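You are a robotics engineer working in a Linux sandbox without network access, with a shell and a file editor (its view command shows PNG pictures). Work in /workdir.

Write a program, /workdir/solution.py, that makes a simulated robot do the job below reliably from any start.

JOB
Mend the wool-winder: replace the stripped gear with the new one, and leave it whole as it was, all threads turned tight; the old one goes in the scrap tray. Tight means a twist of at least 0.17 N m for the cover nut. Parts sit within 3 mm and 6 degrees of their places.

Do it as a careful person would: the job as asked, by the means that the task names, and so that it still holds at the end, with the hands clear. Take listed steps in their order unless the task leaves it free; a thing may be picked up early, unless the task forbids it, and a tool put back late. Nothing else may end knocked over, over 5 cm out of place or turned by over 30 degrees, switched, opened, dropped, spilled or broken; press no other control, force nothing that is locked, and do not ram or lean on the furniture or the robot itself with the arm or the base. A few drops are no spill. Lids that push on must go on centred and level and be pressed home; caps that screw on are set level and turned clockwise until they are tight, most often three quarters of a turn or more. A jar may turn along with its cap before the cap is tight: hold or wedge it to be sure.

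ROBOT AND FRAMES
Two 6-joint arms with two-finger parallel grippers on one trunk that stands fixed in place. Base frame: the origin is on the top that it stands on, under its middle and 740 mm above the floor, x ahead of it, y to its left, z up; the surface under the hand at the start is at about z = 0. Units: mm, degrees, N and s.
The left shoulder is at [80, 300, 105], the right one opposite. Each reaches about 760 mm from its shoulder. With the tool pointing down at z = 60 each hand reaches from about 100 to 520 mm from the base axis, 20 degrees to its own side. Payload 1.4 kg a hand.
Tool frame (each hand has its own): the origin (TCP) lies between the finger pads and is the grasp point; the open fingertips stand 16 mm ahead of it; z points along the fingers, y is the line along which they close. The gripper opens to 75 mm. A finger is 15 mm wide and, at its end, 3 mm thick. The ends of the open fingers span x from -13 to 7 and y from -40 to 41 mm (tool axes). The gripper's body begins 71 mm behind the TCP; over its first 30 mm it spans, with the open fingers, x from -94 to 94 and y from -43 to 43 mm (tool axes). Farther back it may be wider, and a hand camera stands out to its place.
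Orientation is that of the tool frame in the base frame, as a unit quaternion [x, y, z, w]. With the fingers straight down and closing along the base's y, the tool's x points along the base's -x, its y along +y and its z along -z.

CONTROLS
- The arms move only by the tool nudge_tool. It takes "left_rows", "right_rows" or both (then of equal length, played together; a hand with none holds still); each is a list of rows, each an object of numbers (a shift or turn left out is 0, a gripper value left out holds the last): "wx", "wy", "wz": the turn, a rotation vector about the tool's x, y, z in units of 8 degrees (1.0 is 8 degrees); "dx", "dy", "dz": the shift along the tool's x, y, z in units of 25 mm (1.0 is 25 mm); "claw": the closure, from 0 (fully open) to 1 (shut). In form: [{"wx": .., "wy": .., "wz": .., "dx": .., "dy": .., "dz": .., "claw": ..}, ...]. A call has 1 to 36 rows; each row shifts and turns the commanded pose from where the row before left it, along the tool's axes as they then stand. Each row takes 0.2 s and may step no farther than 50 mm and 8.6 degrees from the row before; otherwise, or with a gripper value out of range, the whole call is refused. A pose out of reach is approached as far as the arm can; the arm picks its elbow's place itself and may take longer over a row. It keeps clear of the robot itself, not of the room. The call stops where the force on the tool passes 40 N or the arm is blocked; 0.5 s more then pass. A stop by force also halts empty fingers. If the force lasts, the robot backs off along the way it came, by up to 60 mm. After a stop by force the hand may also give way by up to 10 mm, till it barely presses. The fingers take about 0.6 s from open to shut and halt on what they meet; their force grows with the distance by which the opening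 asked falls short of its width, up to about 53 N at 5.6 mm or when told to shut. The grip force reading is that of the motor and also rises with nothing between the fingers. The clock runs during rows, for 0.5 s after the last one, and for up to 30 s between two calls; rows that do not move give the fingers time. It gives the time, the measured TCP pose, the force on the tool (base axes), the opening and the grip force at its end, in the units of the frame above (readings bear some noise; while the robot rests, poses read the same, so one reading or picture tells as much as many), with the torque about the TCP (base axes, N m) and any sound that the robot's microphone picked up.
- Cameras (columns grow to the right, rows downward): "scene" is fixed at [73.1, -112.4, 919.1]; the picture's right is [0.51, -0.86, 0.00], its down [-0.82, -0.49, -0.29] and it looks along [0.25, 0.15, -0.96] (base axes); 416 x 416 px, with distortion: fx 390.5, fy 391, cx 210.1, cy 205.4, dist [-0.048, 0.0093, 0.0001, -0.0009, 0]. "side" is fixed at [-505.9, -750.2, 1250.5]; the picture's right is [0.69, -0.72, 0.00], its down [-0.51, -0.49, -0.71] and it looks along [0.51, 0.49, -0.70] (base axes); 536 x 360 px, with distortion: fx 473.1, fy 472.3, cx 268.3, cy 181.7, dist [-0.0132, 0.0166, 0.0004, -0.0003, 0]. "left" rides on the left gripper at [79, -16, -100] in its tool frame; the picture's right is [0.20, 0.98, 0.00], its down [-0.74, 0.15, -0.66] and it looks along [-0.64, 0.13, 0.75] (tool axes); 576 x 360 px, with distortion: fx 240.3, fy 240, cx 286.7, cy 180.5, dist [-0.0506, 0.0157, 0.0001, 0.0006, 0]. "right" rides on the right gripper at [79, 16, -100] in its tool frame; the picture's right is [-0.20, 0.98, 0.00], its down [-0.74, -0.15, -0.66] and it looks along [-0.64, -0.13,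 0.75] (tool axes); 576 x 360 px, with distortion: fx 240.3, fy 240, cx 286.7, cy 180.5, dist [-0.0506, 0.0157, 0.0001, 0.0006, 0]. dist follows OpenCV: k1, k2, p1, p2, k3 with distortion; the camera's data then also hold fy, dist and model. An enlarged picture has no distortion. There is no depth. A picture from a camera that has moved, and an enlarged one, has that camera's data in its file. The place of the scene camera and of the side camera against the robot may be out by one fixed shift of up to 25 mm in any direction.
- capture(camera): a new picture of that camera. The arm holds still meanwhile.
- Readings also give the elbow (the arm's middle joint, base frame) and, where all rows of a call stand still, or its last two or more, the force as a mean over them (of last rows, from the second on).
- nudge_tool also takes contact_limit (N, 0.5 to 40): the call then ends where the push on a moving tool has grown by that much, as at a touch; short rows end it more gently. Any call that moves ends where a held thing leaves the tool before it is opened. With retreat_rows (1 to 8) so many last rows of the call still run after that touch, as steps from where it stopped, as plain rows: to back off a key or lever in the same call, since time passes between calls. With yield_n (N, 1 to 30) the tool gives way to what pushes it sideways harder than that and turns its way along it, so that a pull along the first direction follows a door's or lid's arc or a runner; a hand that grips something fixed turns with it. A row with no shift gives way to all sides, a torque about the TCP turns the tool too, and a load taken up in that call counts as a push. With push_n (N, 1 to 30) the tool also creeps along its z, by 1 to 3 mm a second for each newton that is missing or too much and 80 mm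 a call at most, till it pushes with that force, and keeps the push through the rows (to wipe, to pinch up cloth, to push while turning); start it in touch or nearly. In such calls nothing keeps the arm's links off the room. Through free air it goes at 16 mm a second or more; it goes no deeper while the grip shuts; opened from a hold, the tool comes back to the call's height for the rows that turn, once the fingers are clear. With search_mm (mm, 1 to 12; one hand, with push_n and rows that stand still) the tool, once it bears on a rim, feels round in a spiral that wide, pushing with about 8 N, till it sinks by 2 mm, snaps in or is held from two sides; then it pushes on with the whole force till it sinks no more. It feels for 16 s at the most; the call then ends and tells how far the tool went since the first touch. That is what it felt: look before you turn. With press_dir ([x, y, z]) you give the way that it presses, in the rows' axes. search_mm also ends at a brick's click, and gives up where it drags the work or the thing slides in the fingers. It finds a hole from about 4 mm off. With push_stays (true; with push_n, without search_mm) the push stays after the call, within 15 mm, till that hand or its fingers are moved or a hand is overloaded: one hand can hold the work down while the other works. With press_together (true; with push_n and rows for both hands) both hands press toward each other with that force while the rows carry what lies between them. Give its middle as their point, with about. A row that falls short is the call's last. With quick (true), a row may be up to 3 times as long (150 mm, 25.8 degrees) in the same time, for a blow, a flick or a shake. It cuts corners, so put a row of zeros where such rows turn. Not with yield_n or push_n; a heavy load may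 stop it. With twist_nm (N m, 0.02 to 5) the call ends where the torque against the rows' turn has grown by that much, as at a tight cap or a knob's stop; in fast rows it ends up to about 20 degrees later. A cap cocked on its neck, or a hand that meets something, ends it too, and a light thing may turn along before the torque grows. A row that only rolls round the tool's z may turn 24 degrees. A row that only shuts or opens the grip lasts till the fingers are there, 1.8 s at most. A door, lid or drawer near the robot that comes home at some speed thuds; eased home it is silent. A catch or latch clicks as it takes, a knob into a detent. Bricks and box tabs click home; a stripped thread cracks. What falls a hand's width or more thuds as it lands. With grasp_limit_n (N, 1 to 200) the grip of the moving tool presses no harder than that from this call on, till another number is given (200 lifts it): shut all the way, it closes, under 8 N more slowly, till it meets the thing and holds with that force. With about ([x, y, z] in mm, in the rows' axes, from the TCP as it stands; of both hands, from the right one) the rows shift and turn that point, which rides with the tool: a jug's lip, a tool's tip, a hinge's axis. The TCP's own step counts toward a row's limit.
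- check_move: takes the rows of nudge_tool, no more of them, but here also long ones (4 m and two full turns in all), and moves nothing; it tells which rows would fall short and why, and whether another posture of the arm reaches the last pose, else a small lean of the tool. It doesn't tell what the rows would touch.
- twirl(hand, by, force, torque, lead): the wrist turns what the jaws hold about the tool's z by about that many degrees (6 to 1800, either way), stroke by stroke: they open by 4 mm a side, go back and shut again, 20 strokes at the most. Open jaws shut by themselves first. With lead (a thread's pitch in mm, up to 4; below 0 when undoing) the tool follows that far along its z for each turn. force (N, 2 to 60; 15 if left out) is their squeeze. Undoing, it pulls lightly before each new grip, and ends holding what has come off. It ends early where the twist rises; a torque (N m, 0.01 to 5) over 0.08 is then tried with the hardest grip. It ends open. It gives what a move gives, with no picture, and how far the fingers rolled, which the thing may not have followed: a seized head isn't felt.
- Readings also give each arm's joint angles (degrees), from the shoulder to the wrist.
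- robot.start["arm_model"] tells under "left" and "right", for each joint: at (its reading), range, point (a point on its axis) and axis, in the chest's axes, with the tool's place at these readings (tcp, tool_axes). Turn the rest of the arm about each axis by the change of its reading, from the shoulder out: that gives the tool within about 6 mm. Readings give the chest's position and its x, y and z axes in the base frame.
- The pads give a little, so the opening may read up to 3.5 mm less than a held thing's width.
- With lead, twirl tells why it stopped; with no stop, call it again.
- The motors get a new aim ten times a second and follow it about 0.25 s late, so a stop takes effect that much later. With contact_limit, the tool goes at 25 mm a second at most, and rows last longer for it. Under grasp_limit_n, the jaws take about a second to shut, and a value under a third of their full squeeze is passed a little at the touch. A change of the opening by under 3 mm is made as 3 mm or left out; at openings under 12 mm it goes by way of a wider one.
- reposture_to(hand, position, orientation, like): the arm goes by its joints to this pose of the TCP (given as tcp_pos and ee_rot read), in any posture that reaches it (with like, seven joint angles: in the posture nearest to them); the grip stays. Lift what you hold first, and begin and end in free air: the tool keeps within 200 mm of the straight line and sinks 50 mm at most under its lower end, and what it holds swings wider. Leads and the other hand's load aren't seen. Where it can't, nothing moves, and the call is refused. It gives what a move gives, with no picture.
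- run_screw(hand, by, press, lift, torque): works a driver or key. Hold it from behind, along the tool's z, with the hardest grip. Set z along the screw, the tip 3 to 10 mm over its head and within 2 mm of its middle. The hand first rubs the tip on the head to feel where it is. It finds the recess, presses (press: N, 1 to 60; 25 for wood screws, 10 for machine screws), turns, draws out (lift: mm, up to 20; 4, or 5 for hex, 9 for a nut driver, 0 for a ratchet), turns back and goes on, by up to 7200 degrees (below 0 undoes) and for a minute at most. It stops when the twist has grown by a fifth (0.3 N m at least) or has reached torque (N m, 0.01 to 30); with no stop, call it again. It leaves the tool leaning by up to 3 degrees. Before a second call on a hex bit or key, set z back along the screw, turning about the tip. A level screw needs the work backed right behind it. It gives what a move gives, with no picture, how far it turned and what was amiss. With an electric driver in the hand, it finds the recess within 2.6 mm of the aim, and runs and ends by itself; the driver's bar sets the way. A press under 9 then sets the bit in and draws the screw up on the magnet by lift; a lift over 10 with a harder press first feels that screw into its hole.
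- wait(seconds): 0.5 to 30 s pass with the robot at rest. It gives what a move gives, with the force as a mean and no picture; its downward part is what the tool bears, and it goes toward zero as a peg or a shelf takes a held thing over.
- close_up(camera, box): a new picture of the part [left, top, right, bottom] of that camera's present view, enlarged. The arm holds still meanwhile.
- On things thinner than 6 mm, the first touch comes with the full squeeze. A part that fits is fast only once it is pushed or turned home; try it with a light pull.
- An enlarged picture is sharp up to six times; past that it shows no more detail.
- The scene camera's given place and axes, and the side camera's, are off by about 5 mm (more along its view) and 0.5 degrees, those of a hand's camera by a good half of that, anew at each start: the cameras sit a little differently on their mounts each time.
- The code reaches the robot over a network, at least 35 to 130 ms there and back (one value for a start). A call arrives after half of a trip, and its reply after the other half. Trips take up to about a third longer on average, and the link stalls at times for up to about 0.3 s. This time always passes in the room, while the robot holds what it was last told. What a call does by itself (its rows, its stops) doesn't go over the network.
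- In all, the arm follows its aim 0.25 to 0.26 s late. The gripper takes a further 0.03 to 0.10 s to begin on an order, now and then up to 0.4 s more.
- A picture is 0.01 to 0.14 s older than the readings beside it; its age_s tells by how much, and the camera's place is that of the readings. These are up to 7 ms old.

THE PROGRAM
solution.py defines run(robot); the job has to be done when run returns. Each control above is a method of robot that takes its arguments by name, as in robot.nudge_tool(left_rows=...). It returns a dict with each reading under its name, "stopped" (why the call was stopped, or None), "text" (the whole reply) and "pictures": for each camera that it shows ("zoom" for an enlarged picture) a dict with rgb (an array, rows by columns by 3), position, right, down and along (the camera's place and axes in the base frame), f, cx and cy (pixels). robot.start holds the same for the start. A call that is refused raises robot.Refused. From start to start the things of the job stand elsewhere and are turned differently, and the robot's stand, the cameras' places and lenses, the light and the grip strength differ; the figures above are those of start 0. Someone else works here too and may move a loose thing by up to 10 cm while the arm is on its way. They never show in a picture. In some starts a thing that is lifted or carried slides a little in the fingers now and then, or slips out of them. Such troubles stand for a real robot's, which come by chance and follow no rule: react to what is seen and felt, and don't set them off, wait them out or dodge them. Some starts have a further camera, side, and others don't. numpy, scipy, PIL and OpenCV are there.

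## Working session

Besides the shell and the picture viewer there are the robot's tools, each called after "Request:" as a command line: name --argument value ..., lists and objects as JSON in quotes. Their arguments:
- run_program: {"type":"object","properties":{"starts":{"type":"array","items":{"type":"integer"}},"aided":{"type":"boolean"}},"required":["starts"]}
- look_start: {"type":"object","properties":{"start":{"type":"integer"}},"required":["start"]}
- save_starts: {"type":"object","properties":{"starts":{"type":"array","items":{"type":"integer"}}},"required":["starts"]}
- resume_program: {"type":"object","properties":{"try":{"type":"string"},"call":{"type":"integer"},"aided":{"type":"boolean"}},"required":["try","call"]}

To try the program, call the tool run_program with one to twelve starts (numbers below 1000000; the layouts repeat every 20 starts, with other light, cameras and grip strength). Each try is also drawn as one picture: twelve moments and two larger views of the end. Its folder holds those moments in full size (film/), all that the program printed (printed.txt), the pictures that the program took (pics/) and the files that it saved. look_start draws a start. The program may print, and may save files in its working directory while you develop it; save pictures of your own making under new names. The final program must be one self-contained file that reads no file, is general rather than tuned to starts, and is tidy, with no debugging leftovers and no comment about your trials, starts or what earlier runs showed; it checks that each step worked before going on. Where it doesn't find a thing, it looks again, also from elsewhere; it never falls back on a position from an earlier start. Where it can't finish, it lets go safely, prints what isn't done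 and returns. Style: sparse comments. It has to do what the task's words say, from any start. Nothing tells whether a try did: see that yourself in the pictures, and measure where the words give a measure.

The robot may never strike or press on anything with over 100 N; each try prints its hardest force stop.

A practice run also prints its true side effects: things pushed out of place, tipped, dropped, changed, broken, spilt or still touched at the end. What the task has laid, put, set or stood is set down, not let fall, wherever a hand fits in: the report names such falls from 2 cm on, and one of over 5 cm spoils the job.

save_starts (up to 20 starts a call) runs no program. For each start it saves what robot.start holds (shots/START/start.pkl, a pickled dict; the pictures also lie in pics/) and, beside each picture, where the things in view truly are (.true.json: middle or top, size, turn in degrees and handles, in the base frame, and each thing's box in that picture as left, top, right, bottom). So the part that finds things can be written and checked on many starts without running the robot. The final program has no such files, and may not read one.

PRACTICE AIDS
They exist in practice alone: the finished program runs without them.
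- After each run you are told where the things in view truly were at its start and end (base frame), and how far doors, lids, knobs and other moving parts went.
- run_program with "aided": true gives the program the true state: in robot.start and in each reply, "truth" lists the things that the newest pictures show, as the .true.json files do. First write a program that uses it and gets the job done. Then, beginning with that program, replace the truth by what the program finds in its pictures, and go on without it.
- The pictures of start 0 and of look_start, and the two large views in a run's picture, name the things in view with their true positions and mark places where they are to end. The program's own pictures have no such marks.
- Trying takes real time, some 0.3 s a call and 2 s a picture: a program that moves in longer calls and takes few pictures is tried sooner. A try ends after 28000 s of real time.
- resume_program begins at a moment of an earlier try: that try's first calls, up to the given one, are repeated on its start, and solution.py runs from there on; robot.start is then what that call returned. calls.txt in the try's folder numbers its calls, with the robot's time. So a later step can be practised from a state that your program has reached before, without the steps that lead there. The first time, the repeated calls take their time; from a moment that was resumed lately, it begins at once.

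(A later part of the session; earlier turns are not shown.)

```bash
cd /workdir; cat src/i_job.py
```

```text
# ---------------------------------------------------------------- the job

class Job(Seeking):
    def __init__(self, robot):
        super().__init__(robot)
        self.span, self.unseen = (0, 0), 0

    def prepare(self):
        """Find the things in the scene camera, then learn the hands' cameras and the arms' errors."""
        self.scene_shift = None
        for arm in self.arms:
            arm.jaws(75)
        scene = self.scene()
        self.board, score = search(*scene, MARKS['board'], BOARD_TOP, (300, 0), (100, 200), range(-102, -77, 4), 8)
        say('   board %.2f' % score)
        if score < 0.2:
            raise Setback('the board is not to be seen')
        surveyed = self.survey(MARKS['base'] + MARKS['winder'], 0, range(-180, 180, 10), 12, scene)
        self.tray.T = self.survey(MARKS['tray'], BOARD_TOP, range(-180, 0, 12), 10, scene)
        self.new.T = self.survey(MARKS['new gear'], BOARD_TOP, [0], 5, scene)
        self.belief.set_winder(surveyed)
        for arm in self.arms:
            for y in (400, 340, 280):
                self.travel(arm, downward((230, y * np.sign(arm.foot[1]), 150), 0))
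                if arm.find_fingertips():
                    break
            else:
                raise Setback('a camera does not show its fingertips')
        for arm, x, back, roll in ((self.left, -40, 40, 0), (self.left, -90, 40, 45), (self.left, 40, 40, -45),
                                   (self.right, 60, 110, 0), (self.right, 100, 70, -50)):
            self.make_way_for(arm)
            for T in self.viewpoints(arm, put(self.belief.winder(), (x, 0, 0)), back, 155, [roll]):
                self.travel(arm, T)
                fit, centre, _ = self.fit_winder(arm, roll == 0)
                if fit:
                    self.belief.update(arm, fit, centre)
                elif roll == 0:
                    raise Setback('the winder is not to be seen')
        self.rest(self.right)
        shift = self.scene_shift = frame((self.belief.winder() - surveyed)[:3, 3])
        self.board, self.tray.T, self.new.T = shift @ self.board, shift @ self.tray.T, shift @ self.new.T

    def hold_poses(self, arm, spots, hands):
        """Poses in which the shut hand bears on the winder: (merit, room from the other hand, pose, tip)."""
        points = np.vstack([put(self.pose_of(part), part.skin) for part in self.parts] + [put(self.board, LEAFLET)])
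        others, found = np.vstack([put(T, hand_skin(75)) for T in hands]), []
        for (rank, spot), lean, swing, roll in product(enumerate(put(self.belief.winder(), spots)), range(20, 61, 10),
                                                       range(-60, 61, 20), range(-100, 101, 25)):
            R = turn((0, 0, arm.azimuth(spot) + swing)) @ turn((0, -lean, 0)) @ downward(spot, roll - swing)[:3, :3]
            tip = np.r_[np.clip(-30 * R[2, :2], (-4, -2.5), (5, 2.5)), 16]
            T = frame(spot - R @ tip, R)
            room = self.clearance(others, [T, raised(T, 20)], 0, most=50)
            ease = min(1, (room - 5) / 25)
            if ease > 0.2:
                ease = min(ease, (self.clearance(points, [raised(T, 12), raised(T, 30)], 0) - 3) / 5)
            if ease > 0.2:
                higher = points[points[:, 2] > spot[2] + 3]
                ease = min(ease, self.clearance(higher, [raised(T, -4), raised(T, 4)], 0) / 10)
            if ease > 0.2:
                ease = min(ease, (min(arm.slack(T, 0), arm.slack(raised(T, 30), 0)) - 2) / 8)
            if ease > 0.2:
                found.append((ease * (1.2 - lean / 100 - abs(swing) / 1000 - rank / 6), room, T, tip))
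        return sorted(found, key=lambda item: -item[0])

    def allowed_together(self, hold, grasp):
        """Whether the robot lets its hands come as near each other as that."""
        closer = frame(4 * unit((grasp - hold)[:3, 3]) - (0, 0, 3)) @ hold
        right = self.right.rows(self.right.line(self.right.pose(), closer, 150, 40), split=False)
        left = self.left.rows([raised(grasp, -2)], split=False)
        still = [{'dz': 0.0}]
        reply = self.robot.check_move(left_rows=still * len(right) + left, right_rows=right + still)
        say('   check', len(right), reply['text'][:300].replace('\n', ' | '))
        return f'row {len(right)}' not in reply['text'] and f'row {len(right) + 1}' not in reply['text']

    def hold_down(self, spots, grasp):
        """The right hand presses the winder to the board."""
        arm, winder, least = self.right, self.belief.winder(), 0
        arm.jaws(0, 20)
        for _, room, T, tip in self.hold_poses(arm, spots, [grasp, raised(grasp, 26), self.left.pose()]):
            if room > least:
                say('   hold', room, brief(T), put(inv(winder) @ T, tip))
                if self.allowed_together(T, grasp):
                    break
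                least = min(room + 2, 49)
        else:
            raise Setback('there is no room to hold the winder down')
        for height in (70, 25):
            self.travel(arm, arm.leaned(raised(self.belief.winder() @ inv(winder) @ T, height)))
            self.sight_winder(arm)
        T = self.belief.winder() @ inv(winder) @ T
        arm.go(raised(T, 6))
        arm.settle(raised(T, 6), 0.8)
        if abs(arm.lower(T, 7)) > 5:
            raise Setback('the right hand has missed the winder')
        T = arm.pose()
        for force in (8, 16, 24):
            arm.bear(T, -force, tip)

    def pull_off(self, part, spots):
        if part.holder != 'winder':
            return
        arm, other, seated = self.left, self.right, self.pose_of(part)
        self.make_way_for(arm)
        grasps = self.grasps(arm, part, [seated])
        grasp = min(grasps[:len(grasps) * 3 // 4 + 1], key=lambda G: put(G, hand_skin(75))[:, 0].max())
        arm.jaws(self.opening(part.width))
        self.travel(arm, arm.leaned(backed(seated @ grasp, part.standoff(grasp))))
        if not self.sight_winder(arm) or norm((self.pose_of(part) - seated)[:3, 3]) > 10:
            raise Setback('the winder is not where it was')
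        self.hold_down(spots, seated @ grasp)
        self.seize(arm, part, grasp)
        T, arm.heard = arm.pose(), ''
        for force in range(4, 45, 4):
            if not other.strain or other.force[2] < 7:
                raise Setback('the right hand does not hold the winder down')
            arm.bear(T, force)
            if 'pop' in arm.heard or (arm.pose() - T)[2, 3] > 7 or arm.force[2] < -28:
                break
        if 'pop' not in arm.heard and arm.force[2] < -5:
            raise Setback(f'the {part.name} does not come off')
        arm.strain = None
        arm.go(raised(T, 22), 4)
        tell(self, 'base', part.name)
        other.relax()
        other.go(raised(other.pose(), 12), 4)
        self.rest(other)
        self.check_grip(arm)
        self.set_down(arm, self.parking(arm))

    def lift_off(self, part, shared=False):
        if part.holder != 'winder':
            return
        arm = self.left
        self.make_way_for(arm)
        self.seize(arm, part, self.grasps(arm, part, [self.pose_of(part)])[0])
        if not self.lift(arm, part.peg + 6 - part.seat[2, 3]):
            raise Setback(f'the {part.name} sticks')
        self.check_grip(arm)
        self.set_down(arm, self.parking(arm, shared))

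    def sight_tray(self, arm):
        view, tray = arm.look()[0], self.tray
        T, score = search(view, arm.camera(), MARKS['tray'], BOARD_TOP, tray.T[:2, 3], (120, 120),
                          yaw_of(tray.T) + np.arange(-30, 31, 10), 8, self.screens(arm.camera(), [tray]))
        say('   tray', '%.2f' % score, brief(T), 'was', brief(tray.T))
        if score > 0.3:
            tray.T = T
        return score > 0.3

    def find_tray(self, arm):
        for T in self.viewpoints(arm, self.tray.T[:3, 3], -10, 115, (0, 60, -60, 105, -105))[:2]:
            self.travel(arm, T)
            if self.sight_tray(arm):
                return
        self.tray.T = self.survey(MARKS['tray'], BOARD_TOP, range(-180, 0, 12), 10)
        raise Setback('the scrap tray is not where it was')

    def scrap(self, part):
        arm = self.right
        if self.in_tray(part):
            return
        self.make_way_for(arm)
        self.find_tray(arm)
        self.pick_up(arm, part)
        places = [flat(*self.tray.T[:2, 3], BOARD_TOP + 4, yaw) for yaw in range(0, 360, 15)]
        place = self.easiest(arm, part, [(T, [T @ inv(part.T)]) for T in places])[0]
        self.travel(arm, raised(place @ inv(part.T), 32))
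        if not self.sight_tray(arm) or norm((self.tray.T - place)[:2, 3]) > 12:
            raise Setback('the scrap tray is not where it was')
        self.set_down(arm, place)
        if not self.in_tray(part):
            raise Setback(f'the {part.name} is not in the scrap tray')

    def check_seat(self, part):
        arm = self.left
        if not (self.sight_winder(arm) and self.sight(arm, part, (1.5, 1.5, 2, 1, 1, 4)) and self.seated(part)):
            raise Setback(f'the {part.name} is not in its seat')
        tell(self, 'base', part.name)
        part.T, part.lost = part.seat @ flat(0, 0, 0, yaw_of(inv(part.seat) @ part.T)), False

    def lay_on(self, part):
        if part.holder == 'winder' and self.seated(part):
            return
        arm = self.left
        self.lift_off(part)
        self.pick_up(arm, part, self.belief.winder() @ part.seat if part.period == 360 else None)
        seats = [part.seat @ flat(0, 0, 0, yaw) for yaw in range(0, 360, part.period)]
        self.slip_on(arm, self.easiest(arm, part, [(S, [self.belief.winder() @ S @ inv(part.T)]) for S in seats])[0])
        self.let_go(arm, 'winder')
        self.check_seat(part)

    def press_on(self, part):
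        arm = self.left
        if part.holder == 'winder':
            self.seize(arm, part, self.grasps(arm, part, [self.pose_of(part)])[0])
            T, arm.heard = arm.pose(), ''
        else:
            self.pick_up(arm, part, self.belief.winder() @ part.seat)
            T, arm.heard = self.slip_on(arm, part.seat), ''
        for force in range(4, 41, 4):
            home = 'snap' in arm.heard
            arm.bear(raised(T, (arm.pose() - T)[2, 3]), -force)
            if home or arm.force[2] > 30:
                break
        arm.relax()
        self.let_go(arm, 'winder')
        self.check_seat(part)

    def nut_grasp(self, nut, yaw, rise=None):
        rise = np.clip(nut.T[2, 3] - NUT_FOOT, 0, THREAD) if rise is None else rise
        return downward(put(self.belief.winder() @ nut.seat @ nut.grasp(0), (0, 0, -rise)), yaw)

    def plan_strokes(self, nut, around=None):
        """Find the tool's yaws between which the hand can turn a nut: the widest span, or that around a yaw."""
        arm, points, spans = self.left, self.obstacles(self.left, [nut]), [[]]
        points = points[points[:, 2] > NUT_FOOT + 1]
        for yaw in arm.azimuth(put(self.belief.winder(), nut.seat[:3, 3])) + np.arange(-120, 121, 4):
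            poses, width = [self.nut_grasp(nut, yaw, rise) for rise in (0, THREAD)], nut.width + 8
            if self.clearance(points, poses[:1], width) > 6 and min(arm.slack(T, width) for T in poses) > 3.5:
                spans[-1].append(yaw)
            else:
                spans.append([])
        spans = [span for span in spans if len(span) > 7 and (around is None or span[0] < around < span[-1])]
        if not spans:
            raise Setback('the hand has no room to turn the cover nut')
        widest = max(spans, key=len)
        self.span, self.unseen = (widest[0], widest[-1]), 0
        say('   span %.0f %.0f' % self.span)

    def grip_nut(self, nut, sense, firm):
        """Take a new grip, from which the hand can turn a nut farthest one way; gives its pose and that angle."""
        arm = self.left
        arm.jaws(nut.width + 8)
        if self.unseen > 450:
            self.sight_winder(arm)
            self.plan_strokes(nut, np.mean(self.span))
        first, last = self.span[::sense]
        T = self.nut_grasp(nut, first)
        arm.go(T)
        arm.settle(T, 0.8, 2)
        first = np.mean(self.span) + wrap(tool_yaw(arm.pose()) - np.mean(self.span))
        T = self.nut_grasp(nut, first)
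        if norm((arm.pose() - T)[:3, 3]) > 4 or abs(last - first) < 15:
            raise Setback('the hand does not get round the cover nut')
        self.grip(arm, nut, nut.width, 200 if firm else 25)
        return T, last - first

    def turn_nut(self, nut, T, by, push=0.0, **options):
        """Turn the gripped nut from the tool's pose T along its thread; gives the last pose aimed at."""
        arm, stud = self.left, frame(put(self.belief.winder(), nut.seat[:3, 3]))
        poses = [stud @ flat(0, 0, PITCH * angle / 360, angle) @ inv(stud) @ T
                 for angle in np.linspace(0, by, int(abs(by) / 8.2) + 2)[1:]]
        arm.follow([arm.bearing(P, np.array([0, 0, -push])) for P in poses] if push else poses, T, **options)
        turned = by / 2 + wrap(tool_yaw(arm.pose()) - tool_yaw(T) - by / 2)
        nut.T = nut.T @ flat(0, 0, PITCH * turned / 360, turned)
        self.unseen += abs(turned) + 450 * (norm((arm.pose() - poses[-1])[:2, 3]) > 2.5)
        say('   turned %.0f of %.0f rise %.2f' % (turned, by, nut.T[2, 3] - NUT_FOOT), (arm.pose() - poses[-1])[:3, 3], arm.force, arm.torque, arm.width)
        return poses[-1]

    def nut_comes_off(self, nut, T):
        """Try to lift the nut from the tool's pose T; the camera tells whether the winder stays behind."""
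        arm, start, on_stud = self.left, self.left.pose(), nut.T
        self.assign(nut, arm, start @ inv(T) @ self.pose_of(nut))
        if self.lift(arm, 11):
            fit = self.fit_winder(arm)[0]
            say('   lifted', fit and (arm.camera() @ fit.T @ nut.seat)[2, 3] - NUT_FOOT, arm.force)
            if (arm.camera() @ fit.T @ nut.seat)[2, 3] < NUT_FOOT + 5 if fit else arm.force[2] > -3:
                return True
            arm.go(start, 2)
        self.assign(nut, 'winder', self.belief.winder() @ on_stud)
        return False

    def unscrew(self, nut):
        if nut.holder != 'winder':
            return
        arm, turned, tried = self.left, 0, -360
        nut.T = nut.seat @ flat(0, 0, np.clip(nut.T[2, 3] - NUT_FOOT, 0, THREAD), yaw_of(nut.T))
        self.make_way_for(arm)
        self.plan_strokes(nut)
        self.approach(arm, nut, inv(self.pose_of(nut)) @ self.nut_grasp(nut, np.mean(self.span)), nut.width)
        self.plan_strokes(nut, np.mean(self.span))
        (T, by), nut.fast = self.grip_nut(nut, 1, True), False
        while turned < 12 * 360:
            stiff = turned > 0 and arm.torque[2] < -0.18
            if (stiff or nut.T[2, 3] > NUT_FOOT + THREAD - 0.1) and turned > tried + 200:
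                if self.nut_comes_off(nut, T):
                    break
                tried = turned
            if turned:
                T, by = self.grip_nut(nut, 1, stiff)
            T, turned = self.turn_nut(nut, T, by), turned + by
            nut.T[2, 3] = min(nut.T[2, 3], NUT_FOOT + THREAD)
        else:
            raise Setback('the cover nut does not come off')
        arm.jaws(0, 40)
        self.check_grip(arm)
        self.set_down(arm, self.parking(arm))

    def tighten(self, nut, idle):
        """Creep on till the twist, less what the wrist reads when idle, is well over the one asked."""
        arm, felt = self.left, [0, 0]
        T, by = self.grip_nut(nut, -1, True)
        for step in range(int(-by / 2.5)):
            T = self.turn_nut(nut, T, -2.5)
            felt.append(arm.torque[2] - idle)
            if np.mean(felt[-3:]) > 1.5 * TIGHT:
                return True
            if step > 10 and np.mean(felt[-3:]) < 0.4 * TIGHT or step > 24:
                break
        return False

    def screw_on(self, nut):
        if nut.fast and nut.holder == 'winder' and self.seated(nut):
            return
        arm, idle, turned = self.left, [], 0
        self.unscrew(nut)
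        self.pick_up(arm, nut)
        self.plan_strokes(nut)
        seat = nut.seat @ flat(0, 0, 0, self.span[1] - 4 - tool_yaw(self.belief.winder() @ nut.seat @ inv(nut.T)))
        T = self.slip_on(arm, seat)
        self.plan_strokes(nut, np.mean(self.span))
        T, by = raised(T, (arm.pose() - T)[2, 3]), -np.ptp(self.span) - wrap(tool_yaw(T) - self.span[1])
        self.assign(nut, 'winder', self.belief.winder() @ raised(seat, THREAD))
        while not nut.fast:
            if turned > 12 * 360:
                raise Setback('the cover nut does not get tight')
            if turned:
                T, by = self.grip_nut(nut, -1, False)
            self.turn_nut(nut, T, by, 3.0 * (turned < 400), twist_nm=0.13)
            turned -= by
            if not arm.stopped and arm.torque[2] < 0.18:
                idle.append(arm.torque[2])
            else:
                nut.fast = self.tighten(nut, np.median(idle or [0.05]))
        nut.T[2, 3], nut.lost = NUT_FOOT, True
        arm.jaws(nut.width + 8)
        arm.go(raised(arm.pose(), 26))
        self.check_seat(nut)

    def withdraw(self):
        for arm in self.arms:
            self.rest(arm)

    def abandon(self):
        """Lower what is still held till it meets something, and let it go."""
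        for arm in self.arms:
            if arm.held and not arm.emptied():
                arm.lower(raised(arm.pose(), -arm.lowest(arm.pose(), arm.held)), 10)
            if arm.held:
                self.let_go(arm, None)

    def attempt(self, step, things=(), remedy=None, tries=8):
        """Do a step; after a setback, apply the remedy and try anew."""
        for count in range(tries):
            try:
                if count and remedy:
                    remedy()
                say('=====', step.__name__, getattr(things[0], 'name', '') if things else '', 'n', self.robot.n, 't %.0f' % self.robot.t, time.strftime('%H:%M:%S'))
                step(*things)
                self.headroom = self.leeway = 0
                checkpoint(self, step.__name__)
                return True
            except (Setback, self.robot.Refused, ArithmeticError, ValueError, IndexError) as trouble:
                print('Setback:', trouble)
                say('SETBACK', trouble, '' if isinstance(trouble, Setback) else __import__('traceback').format_exc()); tell(self, *[p.name for p in self.parts if p.lost or p in things or p is self.base]); checkpoint(self, 'setback')
        return False

    def plan(self):
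        return [('find the things', self.prepare),
                ('take the cone off', self.pull_off, self.cone, [(112, -8, 19.7)]),
                ('take the hand wheel off', self.pull_off, self.wheel, [(47, 0, NUT_FOOT), (76, 0, NUT_FOOT + 18)]),
                *[('undo a cover nut', self.unscrew, nut) for nut in self.nuts],
                ('take the cover off', self.lift_off, self.cover),
                ('take the stripped gear out', self.lift_off, self.old, True),
                ('put it in the scrap tray', self.scrap, self.old),
                ('fit the new gear', self.lay_on, self.new),
                ('put the cover on', self.lay_on, self.cover),
                *[('screw a cover nut tight', self.screw_on, nut) for nut in self.nuts],
                ('press the hand wheel on', self.press_on, self.wheel),
                ('press the cone on', self.press_on, self.cone)]

    def work(self, steps):
        while steps and self.attempt(steps[0][1], steps[0][2:], self.recover):
            steps.pop(0)
        if steps:
            print('Not done:', '; '.join(step[0] for step in steps))
            if not self.attempt(self.free_hands, tries=2):
                self.attempt(self.abandon, tries=2)
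        self.attempt(self.withdraw, (), self.free_hands, 3)


def run(robot):
    job = Job(robot)
    job.work(job.plan())
```

```bash
cd /workdir; cat /tmp/wf2.py; echo ------; cat /tmp/wb.py; echo ------; cat exp/dbg.py; echo -----; cat exp/harness.py; cat show.sh
```

```text
exec(open('/tmp/wb.py').read().split("if __name__")[0].replace("""exec(open('/tmp/wf.py').read().split(""", "#") if False else open('/tmp/wf.py').read().split("if __name__")[0])
exec('\n'.join(open('/tmp/wb.py').read().split('\n')[2:]).split("if __name__")[0])
def refit(run, L, F, n, shift=(0,0,0,0,0,0)):
    global Fit
    n, views = group(run, L, n); job = setup(run, L, F, n); arm = job.left
    arm.look = lambda *a, **k: views; arm.read = views[0].T @ inv(arm.mount)
    W = job.belief.winder() @ twist(np.array(shift, float)); job.belief.x[36:] = W[0,3], W[1,3], yaw_of(W)
    keep = []; F_ = Fit
    def Fit(*a, **k):
        keep.append(F_(*a, **k)); keep[-1].real = keep[-1].match; keep[-1].match = 1; return keep[-1]
    _, c, _ = job.fit_winder(arm); Fit = F_
    return job, keep[0], c
if __name__ == '__main__':
    ims = []
    for a in sys.argv[1:]:
        run, ns = a.split(':'); L = {l['n']: l for l in load_log(run)}; F = load_fits(run)
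        for n in map(int, ns.split(',')):
            for dy in (-3, 3, 0):
                job, f, c = refit(run, L, F, n, (0, dy, 0, 0, 0, 0))
                cov = [g for g in F if g['name'] == 'cover' and 0 < g['n'] - n < 8]
                print(run, n, dy, '%.2f' % f.real, f.count, untwist(inv(f.T @ job.cover.seat) @ cov[0]['T']) if cov else '', np.sqrt(np.diag(inv(f.info))))
            ims += [show(f, k, 1.6, False) for k in range(len(f.probes))]
    sheet(ims)
------
# batch of winder fits: python3 wb.py tag step runs...
exec(open('/tmp/wf.py').read().split("if __name__")[0])
say = lambda *a, **k: None
def load_fits(run):
    F = []
    with open(f'/workdir/runs/{run}/fits.pkl', 'rb') as f:
        while True:
            try: F.append(pickle.load(f))
            except EOFError: return F
def cases(run, L):
    out = []
    for n, l in L.items():
        if l['name'] == 'capture' and l['kw']['camera'] == 'left' and n + 1 in L and L[n + 1]['name'] == 'close_up' and n > 60:
            out.append(n)
    return out
def setup(run, L, F, n):
    job = job_at(run, L, n); fresh = true_job(0); job.base.solids = fresh.base.solids
    for a, b in zip(job.parts, fresh.parts): a.solids = b.solids
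    f = min(F, key=lambda f: abs(f['n'] - n)); W = job.belief.winder(); arm = job.left
    for a in job.arms: a.held = None
    for p, T in zip(job.parts, f['poses']):
        S = inv(W @ p.seat) @ T
        if p is job.base: continue
        if norm((T - f['tools'][0][0])[:2, 3]) < 6 and f['tools'][0][1] < p.width + 3 and arm.width < p.width + 3 and S[2, 3] > 8: p.holder, p.T = arm, inv(f['tools'][0][0]) @ T
        elif norm(S[:2, 3]) < 4 and S[2, 3] < 8 and p is not job.tray: p.holder, p.T = 'winder', p.seat @ flat(0, 0, max(0, S[2, 3]) * (p in job.nuts), yaw_of(S) * (p.period < 360))
        else: p.holder, p.T = None, T
    return job
if __name__ == '__main__':
  out = []
  for run in sys.argv[3:]:
    L = {l['n']: l for l in load_log(run)}; F = load_fits(run)
    for n in cases(run, L)[::int(sys.argv[2])]:
        n, views = group(run, L, n); job = setup(run, L, F, n); arm = job.left
        if norm((arm.pose() - job.belief.winder())[:2, 3]) > 140: continue
        arm.look = lambda *a, **k: views; arm.read = views[0].T @ inv(arm.mount)
        keep = []; F_ = Fit
        def Fit(*a, **k):
            keep.append(F_(*a, **k)); keep[-1].real = keep[-1].match; keep[-1].match = 1; return keep[-1]
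        _, c, _ = job.fit_winder(arm); Fit = F_; f = keep[0]
        gap = untwist(inv(job.belief.winder() @ frame(c)) @ arm.camera() @ f.T @ frame(c))
        out.append((run, n, f.real, f.match_of(f.outline), f.count, gap))
        for v in L.values():
            for p in v['rep'].get('pictures', {}).values(): p.pop('rgb', None)
  pickle.dump(out, open('/tmp/wb_%s.pkl' % sys.argv[1], 'wb'))
  m = np.array([o[2] for o in out]); print(sys.argv[1], len(m), np.percentile(m, [0, 5, 10, 25, 50, 75]), 'gap rms', np.sqrt(np.median(np.array([o[5] for o in out]) ** 2, 0)))
------
import pickle, glob, sys, time
from PIL import Image
for f in sorted(glob.glob('/workdir/src/[a-z]_*.py')): exec(compile(open(f).read(), f, 'exec'))
np.set_printoptions(precision=2, suppress=True, linewidth=170)
def show(fit, k=0, scale=2.0, crop=True):
    p = fit.probes[k]; v = p.view
    im = cv2.resize(v.rgb, None, fx=scale, fy=scale, interpolation=cv2.INTER_CUBIC)
    uv = (v.project(put(fit.T, p.rows[:, :3])) + .5) * scale - .5
    t = p.weigh(fit.T, 0.3)[1]
    for q, w in zip(uv, t):
        cv2.circle(im, tuple(np.int32(q * 16)), 16, (255, 255, 0) if w > .5 else (255, 0, 255), -1, cv2.LINE_AA, 4)
    if crop:
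        lo = np.maximum(uv.min(0) - 25, 0).astype(int); hi = (uv.max(0) + 25).astype(int)
        im = im[lo[1]:hi[1], lo[0]:hi[0]]
    return im
def wire(im, v, T, solid, scale, col=(0, 255, 255)):
    uv = (v.project(put(T, solid.points)) + .5) * scale - .5
    cv2.polylines(im, [cv2.convexHull(np.int32(uv * 16))], True, col, 1, cv2.LINE_AA, 4)
def sheet(ims, out='/workdir/pics/m.png', width=1900):
    x = y = h = 0; pos = []
    for im in ims:
        if x + im.shape[1] > width and x: x = 0; y += h; h = 0
        pos.append((x, y)); x += im.shape[1] + 2; h = max(h, im.shape[0] + 2)
    W = Image.new('RGB', (max(p[0] + im.shape[1] for p, im in zip(pos, ims)), y + h))
    for p, im in zip(pos, ims): W.paste(Image.fromarray(np.ascontiguousarray(im)), p)
    W.save(out)
def shots(run, h='left'):
    """groups of pictures at one hand pose: (index, reading, [views], truth)"""
    L = pickle.load(open(f'/workdir/runs/{run}/log.pkl', 'rb')); out = []; last = None; fresh = True
    for i, l in enumerate(L):
        r = l['rep']
        if h + '_tcp_pos' in r: last = r; fresh = True
        if l['kw'].get('camera') == h:
            if fresh: out.append((i, last, [], r.get('truth'))); fresh = False
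            out[-1][2].append(View(list(r['pictures'].values())[0]))
    return out
def tool_of(r, h='left'): return frame(r[h + '_tcp_pos'], Rotation.from_quat(r[h + '_ee_rot']).as_matrix())
OFFLINE = True
os_ = __import__('os')
exec(compile(open('/workdir/exp/harness.py').read(), 'harness', 'exec'))
def load_log(run):
    L = []
    with open(f'/workdir/runs/{run}/log.pkl', 'rb') as f:
        while True:
            try: L.append(pickle.load(f))
            except EOFError: break
    files = sorted(glob.glob(f'/workdir/runs/{run}/pics/*.png'), key=lambda f: int(f.split('/')[-1].split('_')[0]))
    todo = [l for l in L[1:] if l['rep']['pictures']]
    later = [f for f in files if not f.split('/')[-1].startswith('000_')]
    if not 0 <= len(later) - len(todo) <= 1: print('pictures', len(later), 'calls', len(todo))
    for l, f in zip(todo, later[-len(todo):] if len(later) > len(todo) else later): l['file'] = f
    return L
def with_rgb(run, l):
    for c, p in l['rep'].get('pictures', {}).items():
        if 'rgb' not in p: p['rgb'] = np.array(Image.open(l.get('file') or '/workdir/runs/%s/pics/000_%s.png' % (run, c)).convert('RGB'))
    return l['rep']
class Replay:
    """gives the logged replies in order"""
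    Refused = RuntimeError
    def __init__(s, run, n=0):
        s.run, s.L, s.n, s.t = run, {l['n']: l for l in load_log(run)}, n, 0
        s.start = with_rgb(run, s.L[0]) if 0 in s.L else None
    def __getattr__(s, name):
        def call(**kw):
            s.n += 1; l = s.L[s.n]; assert l['name'] == name, (s.n, l['name'], name)
            s.last = with_rgb(s.run, l); return s.last
        return call
def replay(run, n): return restore(run, n, Replay(run, n))
class Clumsy(Job): pass
import json
def truths(s):
    def things(f):
        j = json.load(open(f)); return j if isinstance(j, list) else j['things']
    return {t['name']: t for f in sorted(glob.glob(f'/workdir/shots/{s}/pics/*.true.json')) for t in things(f) if 'centre' in t and t['centre'][2] > 0}
def true_job(s, robot=None):
    st = pickle.load(open(f'/workdir/shots/{s}/start.pkl', 'rb')); T = truths(s)
    job = Job(robot or types.SimpleNamespace(start=st)); P = lambda n, z: flat(*T[n]['centre'][:2], z, T[n]['yaw'])
    job.belief.set_winder(P('winder base', 0)); job.board = P('project board', 6); job.tray.T = P('scrap tray', 6); job.new.T = P('new gear', 6); job.scene_shift = np.eye(4)
    return job
def rectify(view, T, z, centre, half, scale=10, gain=1.0, circles=()):
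    """top view of the plane z of the body whose pose in the camera is T"""
    n = int(2 * half * scale); g = (np.arange(n) + .5) / scale - half
    X, Y = np.meshgrid(centre[0] + g, centre[1] - g)
    uv = view.project(put(T, np.stack([X, Y, 0 * X + z], -1))).astype(np.float32)
    im = cv2.remap(view.rgb, uv[..., 0], uv[..., 1], cv2.INTER_CUBIC)
    im = (255 * (im / 255.) ** (1 / gain)).astype(np.uint8)
    for r in circles: cv2.circle(im, (n * 8 - 8, n * 8 - 8), int(r * scale * 16), (255, 0, 255), 1, cv2.LINE_AA, 4)
    return im
def sightings(run, ns, extra=None):
    """for checkpoints followed by sight_winder: (fit, views at that pose)"""
    out = []
    for n in ns:
        job = replay(run, n); arm = job.left; L = job.robot.L; views = []; k = n + 1
        while k in L and L[k]['name'] in ('capture', 'close_up'):
            views.append(View(list(with_rgb(run, L[k])['pictures'].values())[0])); k += 1
        arm.read = views[0].T @ inv(arm.mount)
        out.append((job, views))
    return out
-----

# ================= development harness (not part of the final program)
import pickle, time, sys, os, types
np.set_printoptions(precision=2, suppress=True, linewidth=200)
OUT = open('dev.txt', 'a') if not globals().get('OFFLINE') else sys.stdout
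def say(*a, skip=False):
    if not skip: print(*a, file=OUT); OUT.flush()
class Logged:
    def __init__(s, robot, n=0):
        s.r, s.n, s.log, s.truth, s.start, s.Refused, s.t = robot, n, [], {}, robot.start, robot.Refused, 0
        s.keep('start', {}, robot.start, 0)
    def keep(s, name, kw, rep, dt):
        for t in rep.get('truth') or []: s.truth[t['name']] = t
        r = dict(rep); s.t = r.get('time_s', s.t)
        r['pictures'] = {c: {k: v for k, v in p.items() if k != 'rgb'} for c, p in (rep.get('pictures') or {}).items()}
        with open('log.pkl', 'ab') as f: pickle.dump(dict(n=s.n, name=name, kw=kw, rep=r, dt=dt), f)
        s.last = rep
    def __getattr__(s, name):
        def call(**kw):
            t = time.time(); rep = getattr(s.r, name)(**kw); s.n += 1
            s.keep(name, kw, rep, time.time() - t)
            if name == 'nudge_tool' and 'out of reach' in rep['text']: say('      [%d] %s' % (s.n, rep['text'][rep['text'].find('out of reach') + 47:][:200].split(chr(10))[0]))
            if rep.get('stopped') or rep.get('heard'): say('      [%d] %s heard=%s' % (s.n, (rep.get('stopped') or '')[:110], rep.get('heard')))
            return rep
        return call
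def _register():
    m = types.ModuleType('sol_dev'); sys.modules['sol_dev'] = m
    for k, v in list(globals().items()):
        if isinstance(v, type) and v.__module__ in (__name__, 'sol_dev', 'builtins') and k[0].isupper() and v.__name__ == k:
            v.__module__ = 'sol_dev'; setattr(m, k, v)
def checkpoint(job, tag=''):
    _register()
    class P(pickle.Pickler):
        def persistent_id(s, o): return 'robot' if isinstance(o, Logged) else None
    with open('ck_%04d.pkl' % job.robot.n, 'wb') as f: P(f).dump(job)
    say('== checkpoint', job.robot.n, tag, 't=%.0f' % job.robot.t)
def restore(run, n, robot):
    _register()
    class U(pickle.Unpickler):
        def persistent_load(s, p): return robot
    return U(open('/workdir/runs/%s/ck_%04d.pkl' % (run, n), 'rb')).load()
def tell(job, *names, cam='left'):
    r = job.robot.capture(camera=cam)
    for t in r.get('truth') or []:
        if any(n in t['name'] for n in names): say('      truth', t['name'], t.get('centre'), t['yaw'], t.get('tilt'), t.get('foot_top_z'))
def brief(T): return '(%.1f %.1f %.1f yaw %.1f tilt %.1f)' % (*T[:3, 3], yaw_of(T @ downward((0, 0, 0), 0)) if T[2, 2] < 0 else yaw_of(T), min(tilt_of(T), 180 - tilt_of(T)))
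def record(arm, aim):
    with open('stiff.pkl', 'ab') as f: pickle.dump((arm.name, arm.reading_for(aim, arm.q)[1], arm.q, arm.force, arm.torque), f)
def resumed(robot, run, n):
    job = restore(run, n, Logged(robot, n))
    start = pickle.load(open('/workdir/shots/%d/start.pkl' % (int(run.split('start')[1].split('_')[0]) % 20), 'rb'))
    fresh = Job(types.SimpleNamespace(start=start))
    for a, b in [(job, fresh), *zip(job.arms, fresh.arms), *zip(job.parts, fresh.parts)]:
        for k, v in vars(b).items():
            if not hasattr(a, k): setattr(a, k, v)
    return job
def keep_sheets(job, part, point, sheets):
    if globals().get('OFFLINE'): return
    checkpoint(job, 'sheets %s %s' % (part.name, point))
    with open('sheets.pkl', 'ab') as f:
        pickle.dump(dict(n=job.robot.n, index=job.parts.index(part), point=point, cameras=[inv(s.back) for s in sheets]), f)
def keep_fit(job, arm, part, fit):
    if globals().get('OFFLINE'): return
    with open('fits.pkl', 'ab') as f:
        pickle.dump(dict(n=job.robot.n, name=part.name, holder=getattr(part.holder, 'name', part.holder), T=fit.T, guess=inv(arm.camera()) @ job.pose_of(part), views=len(fit.probes), camera=arm.camera(),
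             tools=[(a.pose(), a.width) for a in job.arms], poses=[job.pose_of(p) for p in job.parts], index=job.parts.index(part), match=fit.match,
             dots=[(p.view.project(put(fit.T, p.rows[:, :3])), p.weigh(fit.T, 0.3)[1]) for p in fit.probes]), f)

#!/bin/bash
# show.sh run [grep -v patterns]
R=$(ls -d /workdir/runs/$1* | head -1); tail -n 4 $R/printed.txt
sed 's/stopped in row \([0-9]*\) (\(left\|right\) hand): the force on the tool changed by as much as was asked.*heard/touch \1 heard/; s/ heard=None//; s/  */ /g; s/\[ /[/g' $R/dev.txt | cut -c1-${W:-170}
```

```bash
cd /workdir; grep -n "lay_on cover" runs/019_start111/dev.txt | head; awk '/lay_on cover/{f=1} f' runs/019_start111/dev.txt | cut -c1-200 | head -120
```

```text
331:===== lay_on cover n 715 t 1148 15:46:06
426:===== lay_on cover n 973 t 1344 15:54:25
481:===== lay_on cover n 1085 t 1419 15:58:13
===== lay_on cover n 715 t 1148 15:46:06
   spot cover 16 0.60 (335.0 -27.8 6.0 yaw -76.9 tilt 0.0) was (335.0 -25.2 8.9 yaw -77.2 tilt 0.1)
   sight 721 cover 0.85 599 [-0.46  0.49 -0.07  0.17 -0.17  0.13] (335.4 -24.6 8.9 yaw -77.0 tilt 0.3)
   sight 726 cover 0.83 746 [-1.01  0.19 -0.21 -0.25  0.15 -0.  ] (335.3 -23.6 8.6 yaw -77.0 tilt 0.2)
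   at grasp [-0.58 -0.44 -0.12  0.22 -0.08 -0.1 ] [ 1.  -1.   0.2]
   sight 737 cover 0.82 683 [ 0.07 -0.31  1.29 -0.04 -0.12 -0.11] (334.6 -23.9 24.4 yaw -77.0 tilt 0.3)
   winder left 0.73 375 [ 0.83 -0.47  0.4   0.37 -0.05 -0.45] play [ 0.54  0.32 -0.18] (286.4 176.7 0.0 yaw -122.2 tilt 0.0)
   sight 749 cover 0.75 681 [-0.15 -0.13  0.05  0.05  0.2   0.26] (295.7 189.3 68.8 yaw -122.1 tilt 0.3)
   offer 68.4 [-0.64  1.18  0.43  0.08  0.28  0.18]
   winder left 0.72 357 [-0.38 -0.61 -0.16 -0.44 -0.08 -0.62] play [ 0.24 -0.52 -0.03] (286.4 176.7 0.0 yaw -122.2 tilt 0.0)
   sight 757 cover 0.74 681 [ 0.23 -0.4  -0.2   0.02  0.13  0.15] (293.9 188.2 58.3 yaw -122.1 tilt 0.1)
   offer 58.9 [ 1.28  0.2  -0.6   0.08  0.07  0.15]
   winder left 0.75 366 [ 0.14 -1.07 -0.14 -0.55 -0.13 -0.66] play [ 0.76 -0.38 -0.08] (286.4 176.7 0.0 yaw -122.2 tilt 0.0)
   sight 767 cover 0.78 681 [-0.08  0.22  0.64 -0.12  0.01  0.07] (295.2 189.4 59.5 yaw -122.2 tilt 0.1)
   offer 58.9 [-0.42  0.7   0.63 -0.08 -0.02  0.03]
   winder left 0.61 362 [ 0.85 -2.38  0.84  0.16  0.08  0.12] play [ 1.69 -0.42 -0.54] (286.4 176.7 0.0 yaw -122.2 tilt 0.0)
   sight 779 cover 0.76 681 [-0.31  0.3  -0.6   0.1   0.12  0.21] (295.8 189.4 58.3 yaw -122.2 tilt 0.2)
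   offer 58.9 [-0.65  1.18 -0.55  0.16  0.14  0.05]
   winder left 0.64 366 [ 0.25 -2.01  0.66  0.27  0.21  0.29] play [ 1.21 -0.73 -0.38] (286.4 176.7 0.0 yaw -122.2 tilt 0.0)
   sight 791 cover 0.71 681 [ 0.05  0.23 -0.09  0.12  0.02  0.18] (293.9 188.7 59.0 yaw -122.2 tilt 0.3)
   offer 58.9 [ 0.87 -0.04  0.14  0.28  0.09  0.03]
      [792] stopped in row 5 (left hand): the force on the tool changed by as much as was asked; the commanded pose now li heard=None
   lower [-1.19  0.03 16.35] [-0.01 -0.28  0.16] [-0.8  0.8 -0.8] True
      [793] stopped in row 3 (left hand): the force on the tool changed by as much as was asked; the commanded pose now li heard=None
   lower [-1.19  0.03 16.35] [-0.01 -0.28  0.16] [-2.7  0.5  0.2] True
   winder left 0.61 353 [-0.53 -0.28 -0.18  0.31  0.02 -0.25] play [-0.08 -0.44  0.18] (286.4 176.7 0.0 yaw -122.2 tilt 0.0)
   sight 805 cover 0.68 679 [ 0.76  0.38  0.55 -0.14  0.09 -0.07] (293.0 189.3 69.0 yaw -122.2 tilt 0.0)
   offer 68.4 [ 0.83 -1.14  0.56 -0.04 -0.01  0.07]
   winder left 0.63 359 [ 0.54 -1.45  0.42  0.3   0.12  0.18] play [ 1.02 -0.28 -0.23] (286.4 176.7 0.0 yaw -122.2 tilt 0.0)
   sight 817 cover 0.72 679 [-0.57  0.16 -0.35 -0.13  0.14  0.16] (296.0 189.9 58.7 yaw -122.3 tilt 0.1)
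   offer 58.9 [-1.16  1.08 -0.16 -0.11 -0.07 -0.02]
   winder tries ['0.59', '0.59', '0.60'] 345
   winder left 0.59 345 [ 0.1  -0.79  0.16  0.17 -0.09  0.06] play [ 0.53 -0.17 -0.09] (286.4 176.7 0.0 yaw -122.2 tilt 0.0)
   sight 829 cover 0.72 679 [-0.29 -0.21 -0.4   0.09  0.21  0.19] (293.8 188.6 58.9 yaw -122.1 tilt 0.1)
   offer 58.9 [ 1.11 -0.07  0.02 -0.13  0.02  0.17]
   winder left 0.65 363 [-0.16 -1.18  0.51  0.26 -0.03  0.12] play [ 0.68 -0.52 -0.32] (286.4 176.7 0.0 yaw -122.2 tilt 0.0)
   sight 839 cover 0.73 679 [-0.3   0.15 -0.05  0.07 -0.03  0.15] (295.0 188.8 58.9 yaw -122.1 tilt 0.2)
   offer 58.9 [0.3  0.81 0.02 0.2  0.07 0.12]
   winder left 0.64 369 [-0.27 -0.91  0.09  0.44  0.03  0.21] play [ 0.41 -0.49  0.02] (286.4 176.7 0.0 yaw -122.2 tilt 0.0)
   sight 849 cover 0.74 679 [ 0.76  0.01  0.25 -0.07 -0.11 -0.35] (294.2 189.0 60.6 yaw -122.6 tilt 0.0)
   offer 58.9 [ 0.55  0.08  1.68 -0.02  0.03 -0.33]
      [850] stopped in row 7 (left hand): the force on the tool changed by as much as was asked; the commanded pose now li heard=None
   lower [ 0.03 -0.3  16.83] [ 0.17 -0.06 -0.03] [ 0.   0.7 -0.6] True
      [851] stopped in row 3 (left hand): the force on the tool changed by as much as was asked; the commanded pose now li heard=None
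   lower [-0.44 -0.71 16.83] [ 0.04 -0.14 -0.03] [-1.6  1.1 -0.3] True
   winder left 0.62 358 [ 0.51 -0.38  0.41  0.39  0.06  0.03] play [ 0.37  0.16 -0.18] (286.4 176.7 0.0 yaw -122.2 tilt 0.0)
   sight 863 cover 0.68 679 [ 0.09 -0.01 -0.   -0.03  0.11  0.08] (294.1 190.3 68.6 yaw -122.3 tilt 0.3)
   offer 68.4 [-0.5  -0.7   0.18 -0.02  0.29 -0.08]
   winder left 0.65 372 [ 0.01 -0.81  0.22  0.37  0.1   0.14] play [ 0.44 -0.34 -0.07] (286.4 176.8 0.0 yaw -122.2 tilt 0.0)
   sight 875 cover 0.72 681 [ 0.01  0.03 -0.02  0.05 -0.   -0.01] (294.6 189.1 58.5 yaw -122.5 tilt 0.2)
   offer 58.9 [ 0.23  0.41 -0.39  0.1   0.16 -0.27]
   winder left 0.63 376 [-0.02 -0.71  0.3   0.48  0.07  0.09] play [ 0.37 -0.3  -0.11] (286.4 176.8 0.0 yaw -122.2 tilt 0.0)
   sight 885 cover 0.72 681 [ 0.03 -0.04 -0.05 -0.05  0.01  0.03] (293.8 189.8 58.6 yaw -122.4 tilt 0.1)
   offer 58.9 [ 0.04 -0.69 -0.26 -0.07  0.1  -0.17]
   winder left 0.64 377 [ 0.35 -0.55  0.57  0.38 -0.13 -0.01] play [ 0.53  0.09 -0.34] (286.4 176.8 0.0 yaw -122.2 tilt 0.0)
   sight 894 cover 0.71 681 [-0.63  0.65  0.26 -0.02  0.05  0.08] (294.7 189.7 59.0 yaw -122.0 tilt 0.1)
   offer 58.9 [-0.31  0.16  0.12  0.07  0.08  0.2 ]
      [895] stopped in row 6 (left hand): the force on the tool changed by as much as was asked; the commanded pose now li heard=None
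   lower [ 0.34  1.36 16.19] [-0.08 -0.14  0.03] [-1.2 -0.1 -0.8] True
      [896] stopped in row 3 (left hand): the force on the tool changed by as much as was asked; the commanded pose now li heard=None
   lower [ 0.34  1.36 16.19] [-0.08 -0.14  0.03] [-0.9  1.  -1.1] True
SETBACK the cover does not go onto its peg 
      truth winder base [291.0, 166.0, 52.0] -125.0 0 [6.0, 97.0]
      truth gear cover [297.0, 180.0, 66.0] -125.0 0 [56.0, 75.0]
      truth cover nut [399.0, 312.0, 15.0] 73.0 0 [6.0, 24.0]
      truth cover nut [200.0, 13.0, 15.0] -42.0 0 [6.0, 24.0]
== checkpoint 897 setback t=1249
   winder tries ['0.38', '0.38', '0.38'] 1035
   winder tries ['0.30', '0.30', '0.30'] 965
   survey 0.66 (287.5 172.9 0.0 yaw -125.2 tilt 0.0)
   winder tries ['0.37', '0.37'] 1248
   winder tries ['0.36', '0.37'] 965
   winder left 0.36 965 [-0.97 -0.32 -6.19  4.44  1.99  3.22] play [ 0.12 -0.01  3.19] (287.0 176.4 0.0 yaw -122.4 tilt 0.0)
   winder tries ['0.41', '0.39', '0.39'] 1481
   winder tries ['0.30', '0.29', '0.07'] 1153
   candidates [('0.68', array([302.4 , 188.72,   9.  ])), ('0.67', array([320.93, 327.38,   9.  ])), ('0.65', array([326.34, 327.7 ,   8.71])), ('0.63', array([413.97, 241.92,   9.4 ]))]
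== checkpoint 943 sheets cover [302.4  188.72   9.  ] t=1311
   shapes [('1.01', '(295.9 190.1 54.7 yaw -122.0 tilt 37.0)', '37'), ('0.94', '(295.7 190.4 53.7 yaw -123.0 tilt 28.1)', '28'), ('0.89', '(293.7 186.2 55.5 yaw -123.1 tilt 33.4)', '33'), ('0.68', '(2
   sight 946 cover 0.82 655 [-0.17  1.33  0.77  2.9   1.39 -1.14] (296.5 190.0 56.1 yaw -122.6 tilt 39.9)
      truth gear cover [293.0, 182.0, 59.0] -125.0 39 [38.0, 79.0]
      truth cover nut [399.0, 312.0, 15.0] 73.0 0 [6.0, 24.0]
      truth cover nut [200.0, 13.0, 15.0] -42.0 0 [6.0, 24.0]
   fetch left pitch 0 (283.9 197.0 73.3 yaw -32.6 tilt 39.9) 9.5
   sight 952 cover 0.80 748 [ 0.05  0.91 -0.58 -0.61 -0.33 -0.17] (297.4 189.3 56.2 yaw -122.9 tilt 39.3)
   at grasp [-0.35 -0.12  0.67 -0.03  0.35 -0.16] [-0.2 -0.4  1.2]
   sight 960 cover 0.79 677 [-0.6   0.3  -0.13 -0.37  0.21  0.12] (295.6 190.7 74.5 yaw -122.6 tilt 38.2)
   sight 964 cover 0.78 676 [ 0.16  0.21 -0.2  -0.01  0.09  0.04] (266.0 -38.4 25.6 yaw -122.8 tilt 1.0)
      [966] stopped in row 10 (left hand): the force on the tool changed by as much as was asked; the commanded pose now l heard=None
   lower [-1.12 -0.23  4.2 ] [ 0.2  -0.06  0.01] [-0.7  0.3 -0.8] True
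      [967] stopped in row 2 (left hand): the force on the tool changed by as much as was asked; the commanded pose now li heard=None
   lower [0.03 0.12 3.99] [ 0.06 -0.14  0.12] [ 1.  -1.6 -1.7] True
   sight 972 cover 0.77 741 [ 0.16 -0.1   0.8   0.07 -0.2   0.05] (262.9 -37.0 10.8 yaw -122.5 tilt 0.2)
      truth gear cover [257.0, -46.0, 16.0] -125.0 0 [6.0, 25.0]
      truth cover nut [399.0, 312.0, 15.0] 73.0 0 [6.0, 24.0]
      truth cover nut [200.0, 13.0, 15.0] -42.0 0 [6.0, 24.0]
===== lay_on cover n 973 t 1344 15:54:25
   spot cover 16 0.50 (263.6 -41.8 6.0 yaw -120.3 tilt 0.0) was (262.9 -37.0 10.8 yaw -122.5 tilt 0.2)
   sight 979 cover 0.81 692 [ 1.56 -0.27 -1.43 -0.43 -0.3  -0.04] (261.9 -38.2 9.4 yaw -122.5 tilt 0.5)
   sight 984 cover 0.76 750 [-1.92  0.46  0.33  0.38  0.16  0.19] (263.3 -36.8 9.7 yaw -122.3 tilt 0.2)
   at grasp [ 0.18 -0.33  0.6  -0.14  0.12  0.13] [-0.5  1.6  0.5]
   sight 993 cover 0.78 680 [-0.25 -0.63  0.17  0.19  0.03 -0.08] (264.3 -35.0 25.0 yaw -122.3 tilt 0.4)
   winder left 0.61 355 [-0.01 -1.07  0.15  0.08  0.07  0.36] play [ 0.06 -0.03 -0.07] (286.3 177.0 0.0 yaw -122.1 tilt 0.0)
   sight 1002 cover 0.73 681 [ 0.43  0.05 -0.07 -0.08  0.23  0.32] (294.6 188.8 65.0 yaw -122.0 tilt 0.4)
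   offer 68.4 [ 0.59  0.75 -3.42 -0.34  0.17  0.06]
   winder left 0.60 347 [ 0.48 -0.52 -0.02  0.11 -0.01 -0.1 ] play [0.32 0.07 0.04] (286.0 176.9 0.0 yaw -122.1 tilt 0.0)
   sight 1014 cover 0.71 676 [ 0.23 -0.26  0.35 -0.06  0.02  0.15] (294.1 188.9 60.1 yaw -121.8 tilt 0.2)
   offer 58.9 [ 0.56  0.49  1.21 -0.12 -0.16  0.37]
   winder left 0.64 376 [ 0.09 -0.37  0.18  0.26  0.1   0.03] play [ 0.16 -0.11 -0.05] (285.8 177.0 0.0 yaw -122.1 tilt 0.0)
   sight 1025 cover 0.73 677 [-0.32  0.3  -0.37 -0.03 -0.05  0.08] (293.4 189.8 58.7 yaw -121.9 tilt 0.1)
   offer 58.9 [ 0.2  -0.43 -0.25 -0.05  0.05  0.23]
      [1026] stopped in row 5 (left hand): the force on the tool changed by as much as was asked; the commanded pose now li heard=None
   lower [-0.61  0.53 16.59] [ 0.09 -0.05  0.17] [-0.6  0.6 -0.1] True
      [1027] stopped in row 4 (left hand): the force on the tool changed by as much as was asked; the commanded pose now li heard=None
   lower [-0.42  0.74 16.5 ] [ 0.09 -0.05  0.17] [-0.2  0.1  0.4] True
   winder tries ['0.60', '0.59', '0.59'] 353
   winder left 0.60 353 [-0.69 -0.09  0.16  0.16 -0.05  0.15] play [-0.18 -0.37 -0.08] (285.9 177.1 0.0 yaw -122.1 tilt 0.0)
   sight 1036 cover 0.70 676 [-0.03 -0.02 -0.   -0.01  0.11  0.07] (293.7 189.0 68.3 yaw -122.3 tilt 0.2)
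   offer 68.4 [ 0.84  0.28 -0.15  0.09 -0.22 -0.21]
   winder left 0.65 371 [-0.35 -0.13 -0.31  0.17 -0.11 -0.05] play [-0.02 -0.15  0.22] (285.9 177.2 0.0 yaw -122.1 tilt 0.0)
   sight 1045 cover 0.72 678 [ 0.01  0.02 -0.01  0.04 -0.02 -0.01] (293.5 189.8 58.8 yaw -122.3 tilt 0.1)
```

```bash
cd /workdir; cat /tmp/wf.py; python3 /tmp/wf2.py 019_start111:773
```

```text
# winder fits at given runs/calls: python3 wf.py run:n,n   (n = call number of any picture of the group)
exec(open('/workdir/exp/dbg.py').read())
def group(run, L, n):
    while L[n]['name'] == 'close_up': n -= 1
    views, k = [], n
    while k in L and len(views) < 4 and (k == n or L[k]['name'] == 'close_up'):
        views.append(View(list(with_rgb(run, L[k])['pictures'].values())[0])); k += 1
    return n, views
def job_at(run, L, n):
    cks = sorted(int(f[-8:-4]) for f in glob.glob(f'/workdir/runs/{run}/ck_*.pkl'))
    F = []
    with open(f'/workdir/runs/{run}/fits.pkl', 'rb') as f:
        while True:
            try: F.append(pickle.load(f))
            except EOFError: break
    job = restore(run, min([c for c in cks if c >= n] or cks[-1:]), types.SimpleNamespace(n=n, t=0))
    k = n - 1
    while L[k]['name'] != 'nudge_tool': k -= 1
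    for a in job.arms: a.note(L[k]['rep'])
    return job
if __name__ == '__main__':
    ims = []
    for a in sys.argv[1:]:
        run, ns = a.split(':'); L = {l['n']: l for l in load_log(run)}
        for n in map(int, ns.split(',')):
            n, views = group(run, L, n); job = job_at(run, L, n); arm = job.left
            arm.look = lambda *a, **k: views; arm.read = views[0].T @ inv(arm.mount)
            keep = []; F_ = Fit
            def Fit(*a, **k): keep.append(F_(*a, **k)); return keep[-1]
            job.fit_winder(arm); Fit = F_; f = keep[0]
            print(run, n, len(views), '%.2f' % f.match, f.count, ['%d:%.2f/%d' % (s, f.match_of(f.solid == s), (f.outline & (f.solid == s)).sum()) for s in np.unique(f.solid)])
            ims += [show(f, k, 1.6, False) for k in range(len(f.probes))]
    sheet(ims)
019_start111 773 -3 0.63 360 [-1.03  1.45 19.19 -0.29 -0.24 -0.31] [0.15 0.08 0.09 0.19 0.08 0.06]
019_start111 773 3 0.63 361 [-0.4   1.39 19.3  -0.21  0.02 -0.25] [0.15 0.08 0.08 0.19 0.08 0.06]
019_start111 773 0 0.63 359 [-0.62  1.43 19.26 -0.26 -0.07 -0.27] [0.15 0.08 0.08 0.19 0.08 0.06]
```

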